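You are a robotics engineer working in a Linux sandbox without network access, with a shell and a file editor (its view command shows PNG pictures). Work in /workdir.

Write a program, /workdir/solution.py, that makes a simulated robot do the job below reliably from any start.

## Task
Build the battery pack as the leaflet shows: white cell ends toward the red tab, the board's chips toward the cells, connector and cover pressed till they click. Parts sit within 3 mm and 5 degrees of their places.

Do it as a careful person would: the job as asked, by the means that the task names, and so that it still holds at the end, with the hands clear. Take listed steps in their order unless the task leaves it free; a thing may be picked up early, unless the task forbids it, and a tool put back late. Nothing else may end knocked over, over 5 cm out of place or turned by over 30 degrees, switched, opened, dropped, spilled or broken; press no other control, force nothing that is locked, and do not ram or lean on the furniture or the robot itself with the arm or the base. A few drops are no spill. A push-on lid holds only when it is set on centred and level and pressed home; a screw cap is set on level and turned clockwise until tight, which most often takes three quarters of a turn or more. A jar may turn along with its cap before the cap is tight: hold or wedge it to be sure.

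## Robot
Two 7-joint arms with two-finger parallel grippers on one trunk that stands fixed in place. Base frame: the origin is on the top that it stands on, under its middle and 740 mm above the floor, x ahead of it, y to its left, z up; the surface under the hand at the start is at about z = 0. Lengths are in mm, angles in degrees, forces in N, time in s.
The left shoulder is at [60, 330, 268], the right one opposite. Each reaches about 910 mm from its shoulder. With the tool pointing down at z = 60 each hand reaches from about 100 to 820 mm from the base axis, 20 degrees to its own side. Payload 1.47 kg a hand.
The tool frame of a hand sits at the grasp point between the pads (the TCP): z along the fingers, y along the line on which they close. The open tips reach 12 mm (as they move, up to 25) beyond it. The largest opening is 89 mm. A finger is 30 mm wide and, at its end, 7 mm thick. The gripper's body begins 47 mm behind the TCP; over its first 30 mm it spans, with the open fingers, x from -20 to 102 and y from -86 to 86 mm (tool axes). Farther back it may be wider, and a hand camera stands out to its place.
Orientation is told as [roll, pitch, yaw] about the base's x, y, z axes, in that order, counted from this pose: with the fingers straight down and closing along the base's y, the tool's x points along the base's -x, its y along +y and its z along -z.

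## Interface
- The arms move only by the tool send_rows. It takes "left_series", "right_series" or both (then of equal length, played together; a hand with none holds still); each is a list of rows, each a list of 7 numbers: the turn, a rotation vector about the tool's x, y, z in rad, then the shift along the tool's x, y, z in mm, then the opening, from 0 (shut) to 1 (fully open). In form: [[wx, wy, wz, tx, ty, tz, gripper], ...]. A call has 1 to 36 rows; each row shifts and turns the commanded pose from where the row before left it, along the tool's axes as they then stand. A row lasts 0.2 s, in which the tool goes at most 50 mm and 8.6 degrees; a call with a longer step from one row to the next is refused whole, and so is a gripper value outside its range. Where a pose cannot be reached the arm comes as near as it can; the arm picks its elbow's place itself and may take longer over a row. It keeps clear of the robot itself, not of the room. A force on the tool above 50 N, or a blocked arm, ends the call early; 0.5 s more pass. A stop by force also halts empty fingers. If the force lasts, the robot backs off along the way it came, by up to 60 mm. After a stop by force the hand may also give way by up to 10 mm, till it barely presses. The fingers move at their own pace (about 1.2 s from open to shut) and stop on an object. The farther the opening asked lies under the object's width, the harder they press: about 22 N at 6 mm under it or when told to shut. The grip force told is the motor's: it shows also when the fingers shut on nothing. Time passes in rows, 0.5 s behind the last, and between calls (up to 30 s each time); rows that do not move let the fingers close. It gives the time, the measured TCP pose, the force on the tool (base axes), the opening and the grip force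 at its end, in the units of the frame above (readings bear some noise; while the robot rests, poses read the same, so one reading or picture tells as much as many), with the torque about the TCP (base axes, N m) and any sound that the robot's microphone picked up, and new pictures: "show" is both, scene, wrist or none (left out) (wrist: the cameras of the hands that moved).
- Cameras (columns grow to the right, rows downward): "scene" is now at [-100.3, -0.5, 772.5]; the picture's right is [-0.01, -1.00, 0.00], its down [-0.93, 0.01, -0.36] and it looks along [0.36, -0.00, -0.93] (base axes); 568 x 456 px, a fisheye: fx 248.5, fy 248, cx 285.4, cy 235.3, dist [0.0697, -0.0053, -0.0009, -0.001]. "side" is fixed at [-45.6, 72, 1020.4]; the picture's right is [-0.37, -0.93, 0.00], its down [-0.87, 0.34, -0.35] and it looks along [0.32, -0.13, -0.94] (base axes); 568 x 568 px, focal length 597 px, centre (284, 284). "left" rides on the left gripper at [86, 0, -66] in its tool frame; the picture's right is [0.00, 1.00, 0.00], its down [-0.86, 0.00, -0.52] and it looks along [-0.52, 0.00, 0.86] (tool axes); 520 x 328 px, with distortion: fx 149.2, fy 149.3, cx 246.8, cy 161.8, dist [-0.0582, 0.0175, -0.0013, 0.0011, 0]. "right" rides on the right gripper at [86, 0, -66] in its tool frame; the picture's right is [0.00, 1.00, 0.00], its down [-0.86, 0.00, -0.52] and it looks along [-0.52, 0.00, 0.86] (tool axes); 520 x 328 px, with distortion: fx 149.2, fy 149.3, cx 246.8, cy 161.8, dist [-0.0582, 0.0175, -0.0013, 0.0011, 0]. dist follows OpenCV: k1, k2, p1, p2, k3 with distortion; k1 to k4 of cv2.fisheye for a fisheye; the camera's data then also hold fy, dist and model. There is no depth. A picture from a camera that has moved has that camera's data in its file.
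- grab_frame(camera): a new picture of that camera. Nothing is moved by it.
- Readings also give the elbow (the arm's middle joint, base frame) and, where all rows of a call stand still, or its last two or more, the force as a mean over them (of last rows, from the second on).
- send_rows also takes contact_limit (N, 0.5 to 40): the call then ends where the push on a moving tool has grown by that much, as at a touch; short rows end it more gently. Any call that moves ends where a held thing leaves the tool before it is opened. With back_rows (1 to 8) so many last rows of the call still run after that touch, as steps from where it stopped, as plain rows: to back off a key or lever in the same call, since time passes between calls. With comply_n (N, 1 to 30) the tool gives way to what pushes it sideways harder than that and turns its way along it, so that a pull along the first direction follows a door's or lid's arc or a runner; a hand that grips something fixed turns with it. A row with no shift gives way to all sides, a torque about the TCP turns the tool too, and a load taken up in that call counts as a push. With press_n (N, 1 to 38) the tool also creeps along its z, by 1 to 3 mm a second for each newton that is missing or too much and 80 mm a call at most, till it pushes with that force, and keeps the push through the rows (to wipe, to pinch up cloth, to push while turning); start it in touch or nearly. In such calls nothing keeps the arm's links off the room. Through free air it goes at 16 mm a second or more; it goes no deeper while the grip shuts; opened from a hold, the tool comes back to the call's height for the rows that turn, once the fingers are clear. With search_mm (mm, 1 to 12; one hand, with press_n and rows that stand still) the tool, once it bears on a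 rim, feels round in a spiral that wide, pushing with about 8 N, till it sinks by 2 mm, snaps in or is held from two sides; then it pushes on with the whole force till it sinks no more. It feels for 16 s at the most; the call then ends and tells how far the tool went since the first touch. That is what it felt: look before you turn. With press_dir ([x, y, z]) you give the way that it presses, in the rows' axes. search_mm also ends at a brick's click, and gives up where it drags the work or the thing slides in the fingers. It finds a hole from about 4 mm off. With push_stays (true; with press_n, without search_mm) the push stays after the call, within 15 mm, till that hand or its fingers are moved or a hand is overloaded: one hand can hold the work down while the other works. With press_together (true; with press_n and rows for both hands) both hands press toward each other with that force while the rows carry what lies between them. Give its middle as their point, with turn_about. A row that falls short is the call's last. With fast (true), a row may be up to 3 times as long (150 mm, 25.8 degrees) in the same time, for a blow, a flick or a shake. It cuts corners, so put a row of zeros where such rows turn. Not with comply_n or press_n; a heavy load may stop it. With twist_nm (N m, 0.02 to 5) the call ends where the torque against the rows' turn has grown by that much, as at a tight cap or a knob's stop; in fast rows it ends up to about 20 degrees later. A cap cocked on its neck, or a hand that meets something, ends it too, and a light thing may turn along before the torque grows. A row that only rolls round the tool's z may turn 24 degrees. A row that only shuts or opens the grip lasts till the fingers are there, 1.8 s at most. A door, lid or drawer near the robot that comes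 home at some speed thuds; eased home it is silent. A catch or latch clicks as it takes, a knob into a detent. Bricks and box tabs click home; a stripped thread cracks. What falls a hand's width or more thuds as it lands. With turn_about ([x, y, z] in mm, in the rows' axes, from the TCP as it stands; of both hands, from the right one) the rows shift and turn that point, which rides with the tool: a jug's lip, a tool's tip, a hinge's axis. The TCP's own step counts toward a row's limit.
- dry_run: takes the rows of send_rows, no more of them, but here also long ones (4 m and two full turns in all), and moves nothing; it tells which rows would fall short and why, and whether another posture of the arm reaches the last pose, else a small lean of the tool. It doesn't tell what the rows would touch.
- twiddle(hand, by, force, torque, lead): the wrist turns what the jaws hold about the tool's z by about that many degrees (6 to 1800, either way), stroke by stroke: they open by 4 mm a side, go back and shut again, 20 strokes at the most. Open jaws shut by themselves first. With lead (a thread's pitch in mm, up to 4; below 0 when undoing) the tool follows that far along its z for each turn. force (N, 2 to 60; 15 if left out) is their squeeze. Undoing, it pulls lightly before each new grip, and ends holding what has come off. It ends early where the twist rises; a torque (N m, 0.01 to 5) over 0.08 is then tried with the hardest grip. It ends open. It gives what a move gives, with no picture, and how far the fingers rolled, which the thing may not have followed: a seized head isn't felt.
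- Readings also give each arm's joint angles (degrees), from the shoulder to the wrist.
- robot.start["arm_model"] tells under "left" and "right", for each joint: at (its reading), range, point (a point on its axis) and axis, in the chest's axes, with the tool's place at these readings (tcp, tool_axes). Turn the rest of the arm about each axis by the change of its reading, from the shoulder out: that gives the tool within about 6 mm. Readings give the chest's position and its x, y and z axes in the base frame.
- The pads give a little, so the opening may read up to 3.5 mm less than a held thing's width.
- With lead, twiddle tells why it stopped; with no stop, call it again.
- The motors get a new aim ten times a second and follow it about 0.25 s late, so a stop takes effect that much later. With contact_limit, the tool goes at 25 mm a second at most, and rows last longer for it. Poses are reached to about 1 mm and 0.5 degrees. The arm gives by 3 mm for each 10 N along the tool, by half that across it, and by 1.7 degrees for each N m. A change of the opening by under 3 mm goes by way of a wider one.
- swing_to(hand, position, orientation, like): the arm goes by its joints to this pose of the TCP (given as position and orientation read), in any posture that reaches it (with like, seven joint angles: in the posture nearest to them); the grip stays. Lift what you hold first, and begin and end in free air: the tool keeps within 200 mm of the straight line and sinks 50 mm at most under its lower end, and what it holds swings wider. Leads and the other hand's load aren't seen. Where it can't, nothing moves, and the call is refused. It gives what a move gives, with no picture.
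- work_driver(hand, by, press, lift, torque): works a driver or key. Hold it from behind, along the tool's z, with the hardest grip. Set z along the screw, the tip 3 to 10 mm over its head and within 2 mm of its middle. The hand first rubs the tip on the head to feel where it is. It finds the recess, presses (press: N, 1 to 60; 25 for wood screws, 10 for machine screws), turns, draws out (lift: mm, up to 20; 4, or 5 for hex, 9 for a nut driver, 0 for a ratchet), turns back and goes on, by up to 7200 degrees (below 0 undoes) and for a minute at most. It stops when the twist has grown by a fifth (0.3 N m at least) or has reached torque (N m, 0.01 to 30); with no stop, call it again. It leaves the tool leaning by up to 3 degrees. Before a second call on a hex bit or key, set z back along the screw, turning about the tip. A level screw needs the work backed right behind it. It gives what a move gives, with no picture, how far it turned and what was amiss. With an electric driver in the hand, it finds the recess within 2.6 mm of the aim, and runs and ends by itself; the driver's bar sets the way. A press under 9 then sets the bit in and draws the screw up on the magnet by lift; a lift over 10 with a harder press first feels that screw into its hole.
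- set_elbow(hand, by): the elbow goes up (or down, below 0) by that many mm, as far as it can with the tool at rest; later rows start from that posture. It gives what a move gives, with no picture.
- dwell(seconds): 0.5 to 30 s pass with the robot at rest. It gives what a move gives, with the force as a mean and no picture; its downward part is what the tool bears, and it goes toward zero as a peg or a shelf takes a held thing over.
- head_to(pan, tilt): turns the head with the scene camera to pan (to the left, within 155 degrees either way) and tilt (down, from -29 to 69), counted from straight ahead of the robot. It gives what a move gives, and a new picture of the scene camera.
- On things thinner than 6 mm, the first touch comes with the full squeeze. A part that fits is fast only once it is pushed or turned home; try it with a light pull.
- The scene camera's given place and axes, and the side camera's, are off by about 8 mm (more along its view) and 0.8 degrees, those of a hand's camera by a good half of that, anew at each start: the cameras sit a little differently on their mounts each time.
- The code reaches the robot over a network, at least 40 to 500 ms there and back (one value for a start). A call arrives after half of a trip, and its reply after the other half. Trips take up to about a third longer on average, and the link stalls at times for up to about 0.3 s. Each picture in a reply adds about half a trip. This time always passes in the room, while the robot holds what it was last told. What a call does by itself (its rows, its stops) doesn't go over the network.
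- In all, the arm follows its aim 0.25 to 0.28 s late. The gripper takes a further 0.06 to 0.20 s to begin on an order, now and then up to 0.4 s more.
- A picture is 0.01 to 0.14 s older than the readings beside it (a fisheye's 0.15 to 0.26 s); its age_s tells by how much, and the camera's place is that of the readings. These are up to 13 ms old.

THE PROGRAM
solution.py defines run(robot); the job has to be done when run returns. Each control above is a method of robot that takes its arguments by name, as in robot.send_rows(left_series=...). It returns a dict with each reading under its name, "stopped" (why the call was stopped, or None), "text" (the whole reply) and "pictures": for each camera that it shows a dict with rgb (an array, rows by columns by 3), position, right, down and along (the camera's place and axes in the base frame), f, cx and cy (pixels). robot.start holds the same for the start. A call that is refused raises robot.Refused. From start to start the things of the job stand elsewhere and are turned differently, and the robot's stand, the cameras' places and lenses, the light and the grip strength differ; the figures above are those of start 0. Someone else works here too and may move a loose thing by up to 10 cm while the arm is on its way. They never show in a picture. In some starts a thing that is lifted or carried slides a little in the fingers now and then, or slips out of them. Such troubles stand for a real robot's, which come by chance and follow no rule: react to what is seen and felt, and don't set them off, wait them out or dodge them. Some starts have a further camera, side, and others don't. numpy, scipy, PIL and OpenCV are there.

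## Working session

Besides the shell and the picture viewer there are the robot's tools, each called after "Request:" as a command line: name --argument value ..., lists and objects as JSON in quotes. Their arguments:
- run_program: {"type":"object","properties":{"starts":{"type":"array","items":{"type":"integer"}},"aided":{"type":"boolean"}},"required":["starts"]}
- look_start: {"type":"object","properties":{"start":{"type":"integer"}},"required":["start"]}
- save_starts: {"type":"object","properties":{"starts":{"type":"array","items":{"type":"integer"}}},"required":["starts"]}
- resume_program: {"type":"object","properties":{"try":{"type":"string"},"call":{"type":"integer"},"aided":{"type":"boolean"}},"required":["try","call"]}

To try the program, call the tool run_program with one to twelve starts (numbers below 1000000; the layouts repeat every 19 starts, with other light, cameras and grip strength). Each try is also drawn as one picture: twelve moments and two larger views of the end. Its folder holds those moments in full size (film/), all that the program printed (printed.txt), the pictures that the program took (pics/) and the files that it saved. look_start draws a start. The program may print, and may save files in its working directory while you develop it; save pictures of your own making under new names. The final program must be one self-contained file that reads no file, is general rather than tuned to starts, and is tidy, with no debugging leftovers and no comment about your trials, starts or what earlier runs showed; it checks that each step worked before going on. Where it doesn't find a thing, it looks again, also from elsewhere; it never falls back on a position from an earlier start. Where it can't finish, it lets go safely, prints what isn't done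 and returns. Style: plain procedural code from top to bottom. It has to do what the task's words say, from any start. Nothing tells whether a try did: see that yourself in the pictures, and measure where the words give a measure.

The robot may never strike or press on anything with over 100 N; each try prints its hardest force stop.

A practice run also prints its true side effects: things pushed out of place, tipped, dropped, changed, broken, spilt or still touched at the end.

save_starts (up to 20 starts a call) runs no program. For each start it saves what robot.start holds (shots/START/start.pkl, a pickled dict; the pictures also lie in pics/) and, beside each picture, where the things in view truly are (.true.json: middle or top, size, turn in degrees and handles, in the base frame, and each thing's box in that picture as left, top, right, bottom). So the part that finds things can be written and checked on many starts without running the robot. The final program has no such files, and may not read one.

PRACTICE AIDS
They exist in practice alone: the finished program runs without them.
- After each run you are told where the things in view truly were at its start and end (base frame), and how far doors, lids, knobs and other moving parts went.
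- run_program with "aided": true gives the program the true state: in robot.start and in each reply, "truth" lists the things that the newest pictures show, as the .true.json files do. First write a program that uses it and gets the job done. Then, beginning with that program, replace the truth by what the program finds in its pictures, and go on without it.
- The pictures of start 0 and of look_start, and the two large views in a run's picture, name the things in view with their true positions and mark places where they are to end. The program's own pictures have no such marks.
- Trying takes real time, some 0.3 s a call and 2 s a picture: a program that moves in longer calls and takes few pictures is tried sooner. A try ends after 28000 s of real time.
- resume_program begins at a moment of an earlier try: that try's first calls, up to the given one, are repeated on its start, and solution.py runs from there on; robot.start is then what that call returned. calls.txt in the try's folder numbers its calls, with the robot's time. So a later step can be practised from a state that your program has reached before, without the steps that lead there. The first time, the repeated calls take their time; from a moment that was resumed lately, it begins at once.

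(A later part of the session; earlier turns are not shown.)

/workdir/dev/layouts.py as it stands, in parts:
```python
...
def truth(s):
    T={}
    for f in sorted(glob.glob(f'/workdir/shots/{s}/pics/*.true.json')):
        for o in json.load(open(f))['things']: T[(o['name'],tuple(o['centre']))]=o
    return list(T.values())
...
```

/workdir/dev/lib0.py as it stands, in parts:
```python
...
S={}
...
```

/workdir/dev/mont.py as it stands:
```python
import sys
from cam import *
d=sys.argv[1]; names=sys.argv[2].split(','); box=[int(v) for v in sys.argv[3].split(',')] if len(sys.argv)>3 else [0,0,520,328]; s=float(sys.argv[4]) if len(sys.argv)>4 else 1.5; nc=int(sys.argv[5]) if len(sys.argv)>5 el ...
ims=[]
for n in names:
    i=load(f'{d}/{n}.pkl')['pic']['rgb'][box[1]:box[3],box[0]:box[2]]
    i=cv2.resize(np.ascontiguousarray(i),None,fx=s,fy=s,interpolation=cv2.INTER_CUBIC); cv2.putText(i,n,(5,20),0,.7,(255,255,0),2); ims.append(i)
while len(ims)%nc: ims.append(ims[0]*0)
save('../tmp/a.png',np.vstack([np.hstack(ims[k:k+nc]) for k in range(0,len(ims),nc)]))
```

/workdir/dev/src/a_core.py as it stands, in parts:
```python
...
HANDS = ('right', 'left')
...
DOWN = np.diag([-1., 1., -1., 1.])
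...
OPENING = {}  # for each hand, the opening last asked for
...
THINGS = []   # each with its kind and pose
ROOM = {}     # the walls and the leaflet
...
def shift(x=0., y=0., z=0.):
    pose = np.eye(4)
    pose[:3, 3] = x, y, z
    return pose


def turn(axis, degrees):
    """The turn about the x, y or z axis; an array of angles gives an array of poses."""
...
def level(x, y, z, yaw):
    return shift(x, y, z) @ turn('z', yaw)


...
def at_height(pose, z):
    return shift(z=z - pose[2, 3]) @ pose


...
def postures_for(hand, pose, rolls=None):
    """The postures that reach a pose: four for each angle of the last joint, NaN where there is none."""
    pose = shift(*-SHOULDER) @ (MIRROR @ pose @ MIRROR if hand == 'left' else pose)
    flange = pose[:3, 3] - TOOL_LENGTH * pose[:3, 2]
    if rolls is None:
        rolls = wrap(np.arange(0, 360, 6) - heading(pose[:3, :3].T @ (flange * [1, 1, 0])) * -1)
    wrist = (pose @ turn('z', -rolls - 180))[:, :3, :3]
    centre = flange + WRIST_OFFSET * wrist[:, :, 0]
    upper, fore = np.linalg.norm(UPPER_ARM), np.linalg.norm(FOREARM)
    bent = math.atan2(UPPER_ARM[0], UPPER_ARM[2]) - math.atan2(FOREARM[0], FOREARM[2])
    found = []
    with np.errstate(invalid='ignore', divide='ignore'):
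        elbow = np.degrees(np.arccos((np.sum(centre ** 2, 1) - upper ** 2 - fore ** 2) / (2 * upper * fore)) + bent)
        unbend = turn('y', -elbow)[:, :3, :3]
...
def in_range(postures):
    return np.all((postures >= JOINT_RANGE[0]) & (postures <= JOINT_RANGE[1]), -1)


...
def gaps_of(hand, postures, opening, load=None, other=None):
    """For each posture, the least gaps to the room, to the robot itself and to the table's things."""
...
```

View /workdir/tmp/a.png

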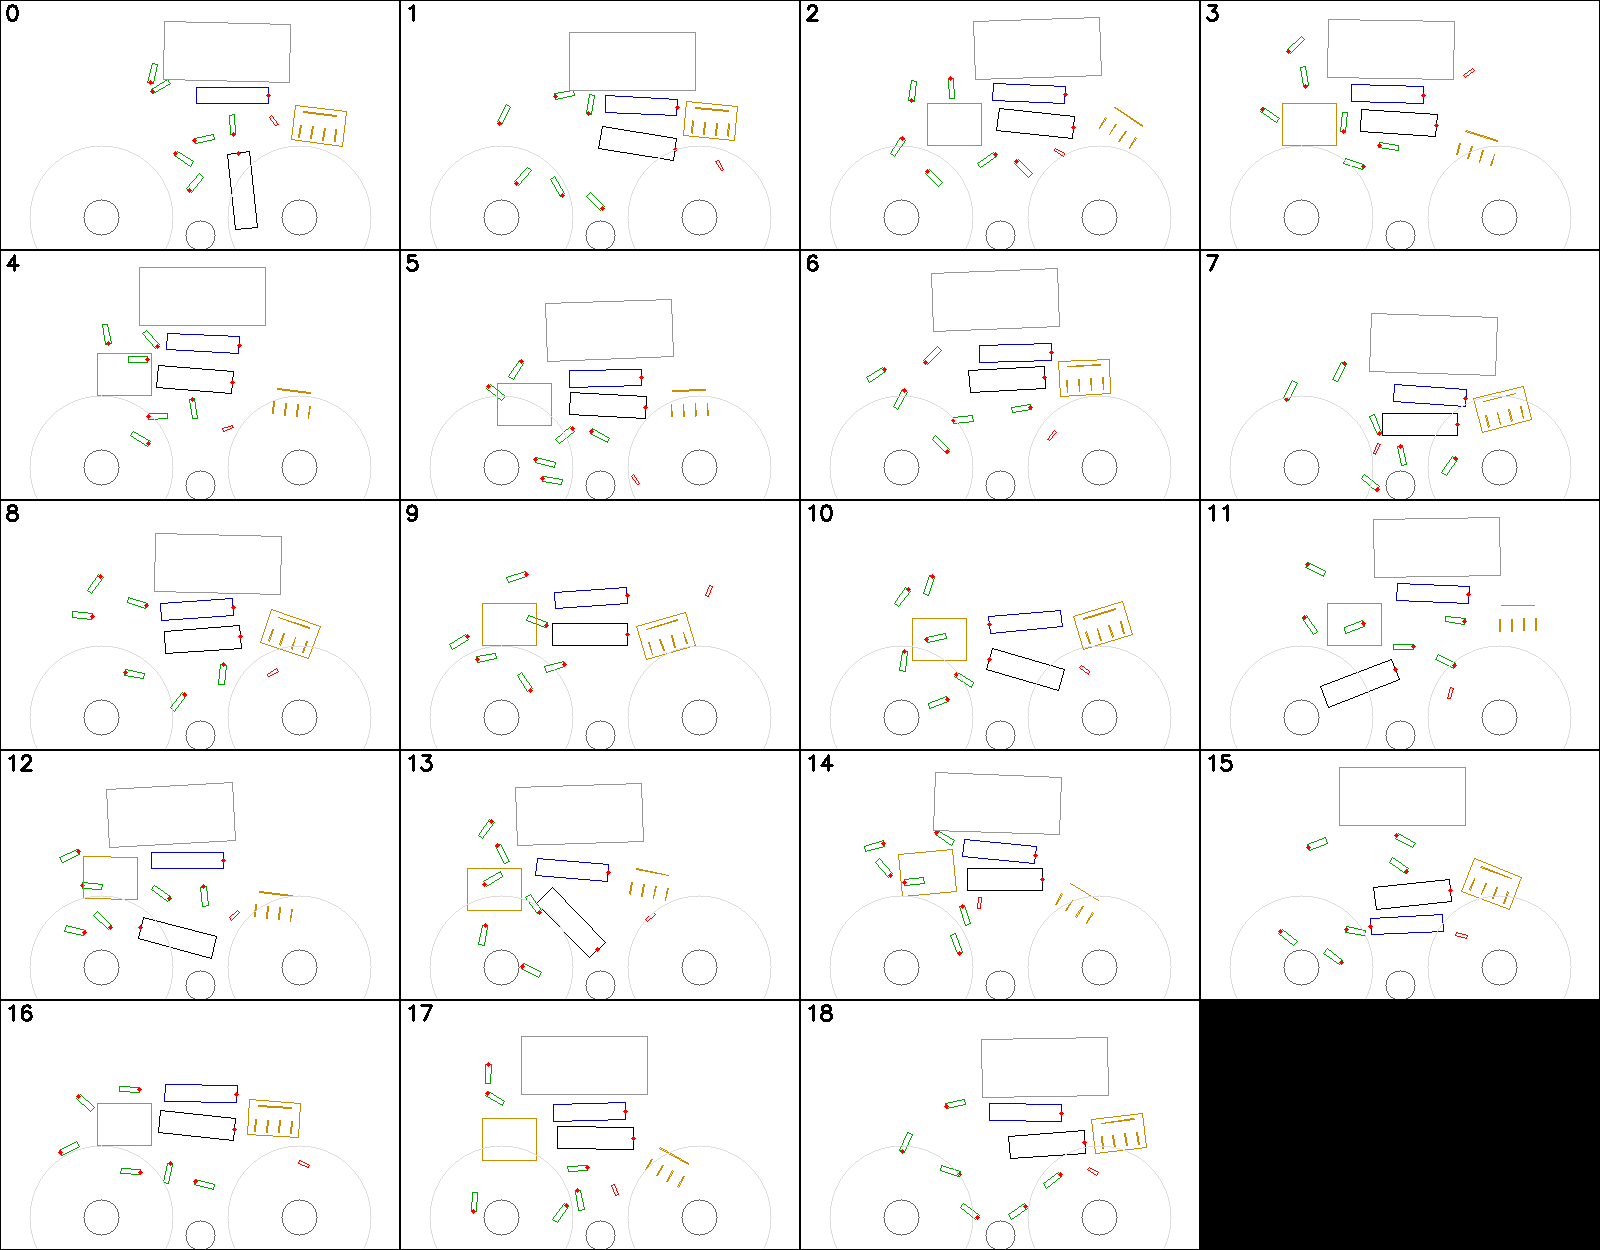

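```bash
cd /workdir/dev; export OMP_NUM_THREADS=1
sed -i 's/ - heading(pose\[:3, :3\].T @ (flange \* \[1, 1, 0\])) \* -1)/ - heading(pose[:3, :3].T @ (flange * [1, 1, 0])))/' src/a_core.py; grep -n "rolls = " src/a_core.py
cat > tr.py <<'E'
# truth -> things
KIND={'battery shell':'shell','battery cell':'cell','battery cover':'cover','connector block':'connector','contact plate':'plate','protection board':'board','slotted plate holder':'holder','ribbed cell holder':'rack'}
def thing_of(o):
    k=KIND.get(o['name'])
    if not k: return None
    c=o['centre']; yaw=o['yaw']; P=level(*c,yaw)
    if k=='shell': P=P@shift(-8.5,-11.2,0)
    if k=='plate' and o['size'][0]<o['size'][1]: P=P@turn('z',90)
    if k=='holder': P=at_height(P,2)
    return {'kind':k,'pose':P}
def world(T):
    THINGS[:]=[t for t in map(thing_of,T) if t]
    if not any(t['kind']=='holder' for t in THINGS):
        b=[t for t in THINGS if t['kind']=='board'][0]; THINGS.append({'kind':'holder','pose':at_height(b['pose']@shift(0,-40,0),2)})
    L=[o for o in T if o['name']=='leaflet']; cov=[t for t in THINGS if t['kind']=='cover'][0]['pose']
    ROOM['leaflet']=level(*L[0]['centre'][:2],0,L[0]['yaw']+90)@shift(-96,0,0) if L else level(max(cov[0,3]+58,480),-50,0,0)
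    ROOM['leaflet width']=420; ROOM['right']=-560; ROOM['front']=ROOM['leaflet'][0,3]+190
E
cat > fe.py <<'E'
exec(open('src/a_core.py').read()); exec(open('tr.py').read())
from layouts import truth
np.set_printoptions(linewidth=200,precision=0,suppress=True)
OPENING.update(left=80,right=80)
def best(h,T,op,skip=None):
    Q=postures_for(h,T); Q=Q[in_range(Q)]
    if not len(Q): return None
    g=gaps_of(h,Q,op); ok=(g[:,0]>2)&(g[:,1]>0)
    if not ok.any(): return None
    Q=Q[ok];g=g[ok]; c=abs(Q[:,2])+abs(Q[:,4]); i=np.argmin(c); return c[i],Q[i],g[i]
SE=[('P',u,-2,36,90,16) for u in(-111,-37,37,111)]+[('B',0,21.8,36,0,16)]+[('C',u,v,42,90,72) for u in(-74,0,74) for v in (-12.5,8.7)]+[('K',60,39.3,34,0,14),('V',0,0,34,0,70)]
for s in range(19):
    world(truth(s)); S=[t for t in THINGS if t['kind']=='shell'][0]['pose']; out=[]
    for n,u,v,z,y,op in SE:
        w=''
        for h in HANDS:
            r=[best(h,at_height(S@level(u,v,0,y+f),z)@DOWN,op) for f in(0,180)]
            w+=''.join('-' if a is None else h[0].upper() if a[0]<1 else h[0] for a in r)
        out.append(n+':'+w)
    print(s,' '.join(out))
print()
for s in range(19):
    world(truth(s)); out=[]
    for t in THINGS:
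        if t['kind'] in('shell','holder','rack'): continue
        z,y,op={'plate':(36,0,16),'board':(36,0,16),'cell':(27,90,80),'connector':(33,0,26),'cover':(28,0,72)}[t['kind']]
        w=''
        for h in HANDS:
            r=[best(h,at_height(t['pose']@turn('z',y+f),z)@DOWN,op) for f in(0,180)]
            w+=''.join('-' if a is None else h[0].upper() if a[0]<1 else h[0] for a in r)
        out.append(t['kind'][:3]+':'+w)
    print(s,' '.join(out))
E
time python3 fe.py
```

```text
124:        rolls = wrap(np.arange(0, 360, 6) - heading(pose[:3, :3].T @ (flange * [1, 1, 0])))
0 P:-r-l P:rrLl P:rrLl P:RRLl B:rrLL C:-r-l C:rrll C:rrLl C:rrLl C:rrLl C:RRLl K:RRLL V:rrLL
1 P:RRLL P:RRLL P:RRLL P:rrLL B:RRLL C:RRLL C:RRLL C:RRLL C:RRLL C:RRLL C:RRLL K:RRLL V:RRLL
2 P:RRLL P:RRLL P:RRLL P:RRLL B:RRLL C:RRLL C:RRLL C:RRLL C:RRLL C:RRLL C:RRLL K:RRLL V:RRLL
3 P:RRLL P:RRLL P:RRLL P:RRLL B:RRLL C:RRLL C:RRLL C:RRLL C:RRLL C:RRLL C:RRLL K:RRLL V:RRLL
4 P:RRLL P:RRLL P:RRLL P:RRLL B:RRLL C:RRLL C:RRLL C:RRLL C:RRLL C:RRLL C:RRLL K:RRLL V:RRLL
5 P:RRLL P:RRLL P:RRLL P:RRLL B:RRLL C:RRLL C:RRLL C:RRLL C:RRLL C:RRLL C:RRLL K:RRLL V:RRLL
6 P:RRLL P:RRLL P:RRLL P:RRLL B:RRLL C:RRLL C:RRLL C:RRLL C:RRLL C:RRLL C:RRLL K:RRLL V:RRLL
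7 P:RRLL P:RRLL P:RRLL P:rrLL B:RRLL C:RRLL C:RRLL C:RRLL C:RRLL C:rrLL C:RRLL K:RRLL V:RRLL
8 P:RRLL P:RRLL P:RRLL P:RRLL B:RRLL C:RRLL C:RRLL C:RRLL C:RRLL C:RRLL C:RRLL K:RRLL V:RRLL
9 P:RRLL P:RRLL P:RRLL P:RRLL B:RRLL C:RRLL C:RRLL C:RRLL C:RRLL C:RRLL C:RRLL K:RRLL V:RRLL
10 P:rrLL P:RRLL P:RRLL P:RRLL B:rRLL C:rrLL C:rrLL C:RRLL C:RRLL C:RRLL C:RRLL K:rRLL V:RRLL
11 P:---- P:RRll P:RRLL P:RRLL B:RRll C:RRll C:RRll C:RRll C:RRll C:RRLL C:RRLL K:RRlL V:RRll
12 P:RRLL P:RRLL P:RRLL P:RRll B:rRLL C:RRLL C:RRLL C:RRLL C:RRLL C:RRLL C:RRll K:rRll V:rRLL
13 P:RRlL P:RRlL P:RRLL P:rrLL B:RRLL C:RRlL C:RRlL C:RRlL C:RRlL C:RRLL C:RRLL K:RRLL V:RRLL
14 P:RRLL P:RRLL P:RRLL P:RRLL B:RRLL C:RRLL C:RRLL C:RRLL C:RRLL C:RRLL C:RRLL K:RRLL V:RRLL
15 P:RRLL P:RRLL P:RRLL P:RRLL B:RRLL C:RRLL C:RRLL C:RRLL C:RRLL C:RRLL C:RRLL K:RRLL V:RRLL
16 P:RRLL P:RRLL P:RRLL P:RRLL B:RRLL C:RRLL C:RRLL C:RRLL C:RRLL C:RRLL C:RRLL K:RRLL V:RRLL
17 P:RRLL P:RRLL P:RRLL P:RRLL B:RRLL C:RRLL C:RRLL C:RRLL C:RRLL C:RRLL C:RRLL K:RRLL V:RRLL
18 P:RRLL P:RRLL P:RRLL P:rRLL B:RRLL C:RRLL C:RRLL C:RRLL C:RRLL C:RRLL C:RRLL K:RRLL V:RRLL

0 cel:---- cel:RRLL cel:RRLL cel:RRLL cel:RRLL cel:---- pla:rRLL pla:rR-- pla:rR-- pla:rR-- boa:RR-- con:RRLL cov:RRLL
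1 cel:RRLL cel:RRll cel:--LL cel:RRll cel:RRLL cel:---- pla:rRLL pla:rR-- pla:rR-- pla:rR-- boa:RR-- con:rr-- cov:RRLL
2 cel:RRLL cel:RRLL cel:RRll cel:RRLL cel:--LL cel:rRll pla:RR-- pla:RR-- pla:rR-- pla:rR-- boa:RR-- con:RRLL cov:RRLL
3 cel:RRLL cel:RRLL cel:---L cel:--LL cel:RRLL cel:--L- pla:RRLL pla:rrLL pla:rrLL pla:rrLL boa:RRLL con:RR-- cov:RRLL
4 cel:-R-l cel:RRLL cel:--LL cel:R-L- cel:RRLL cel:RRLL pla:rrLL pla:rrLL pla:rrLL pla:rrLL boa:RRLL con:RRLl cov:RRLL
5 cel:RRll cel:rRLL cel:RRLL cel:RRLL cel:rrll cel:rrll pla:rrLL pla:rrLL pla:rrLL pla:rrLL boa:RRLL con:rrll cov:RRLL
6 cel:--lL cel:RRLL cel:RRLL cel:RrLL cel:rRll cel:-R-l pla:RRLL pla:rRLL pla:rRLL pla:rR-- boa:RRLL con:rrLL cov:RRLL
7 cel:---- cel:rrll cel:--LL cel:RRlL cel:rRLL cel:-rll pla:-r-L pla:-r-L pla:rrLL pla:rr-- boa:rrlL con:rrLL cov:RRLL
8 cel:RRll cel:--lL cel:R-l- cel:-r-L cel:--LL cel:RRLL pla:RRLL pla:RRLL pla:RRLL pla:rrLL boa:RRLL con:rrlL cov:RRLL
9 cel:RRlL cel:RRLL cel:--lL cel:-R-l cel:--ll cel:--LL pla:RRLL pla:rRLL pla:rRLL pla:rRLL boa:RRlL con:Rr-- cov:RRLL
10 cel:--LL cel:RRLL cel:---- cel:RRLL cel:RRLL cel:rRll pla:rRLL pla:rRLL pla:RR-- pla:RR-- boa:RR-- con:rrLL cov:RRLL
11 cel:--LL cel:RRLL cel:RRLL cel:RRLL cel:RRLL cel:RRLL pla:rR-- pla:rR-- pla:rR-- pla:RR-- boa:RR-- con:rrLL cov:RRLL
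12 cel:RRll cel:RRlL cel:RRLL cel:--Ll cel:--lL cel:--ll pla:rrLL pla:rrLL pla:rrLL pla:rrLL boa:RRLL con:RRLL cov:RRLL
13 cel:--LL cel:--LL cel:---L cel:RRll cel:---l cel:---- pla:RRLL pla:RRLL pla:RRLL pla:RRLL boa:RRLL con:rrLL cov:RRLL
14 cel:--lL cel:--LL cel:RRll cel:RRLL cel:---- cel:RRLl pla:RRLL pla:rrLL pla:rrLL pla:rrLL boa:RRLL con:RRLL cov:RRLL
15 cel:RRll cel:-R-l cel:RRlL cel:---- cel:--LL cel:-R-l pla:RRLL pla:RRLL pla:RRLL pla:rrLL boa:RRLL con:-r-L cov:RRLL
16 cel:rRLL cel:--Ll cel:RRll cel:RRLL cel:RRlL cel:--LL pla:RRLL pla:RRLL pla:rRLL pla:rRLL boa:RRLL con:rrLL cov:RRLL
17 cel:rrll cel:---- cel:--LL cel:rrLl cel:RRLL cel:--LL pla:RRLL pla:rrLL pla:rrLL pla:rrLL boa:rrLL con:RRLL cov:RRLL
18 cel:rrll cel:RrLL cel:RRLL cel:RRll cel:---- cel:rrLL pla:rRLL pla:RR-- pla:RR-- pla:RR-- boa:RR-- con:rrLL cov:RRLL
real	0m38.945s
user	0m38.534s
sys	0m0.224s
```

```bash
cd /workdir/dev; python3 mont.py ../runs/011_start66 P0a,P1c,Ba,C1a,C2c,Va 0,0,520,328 1.3 2
```

```text
(no output)
```

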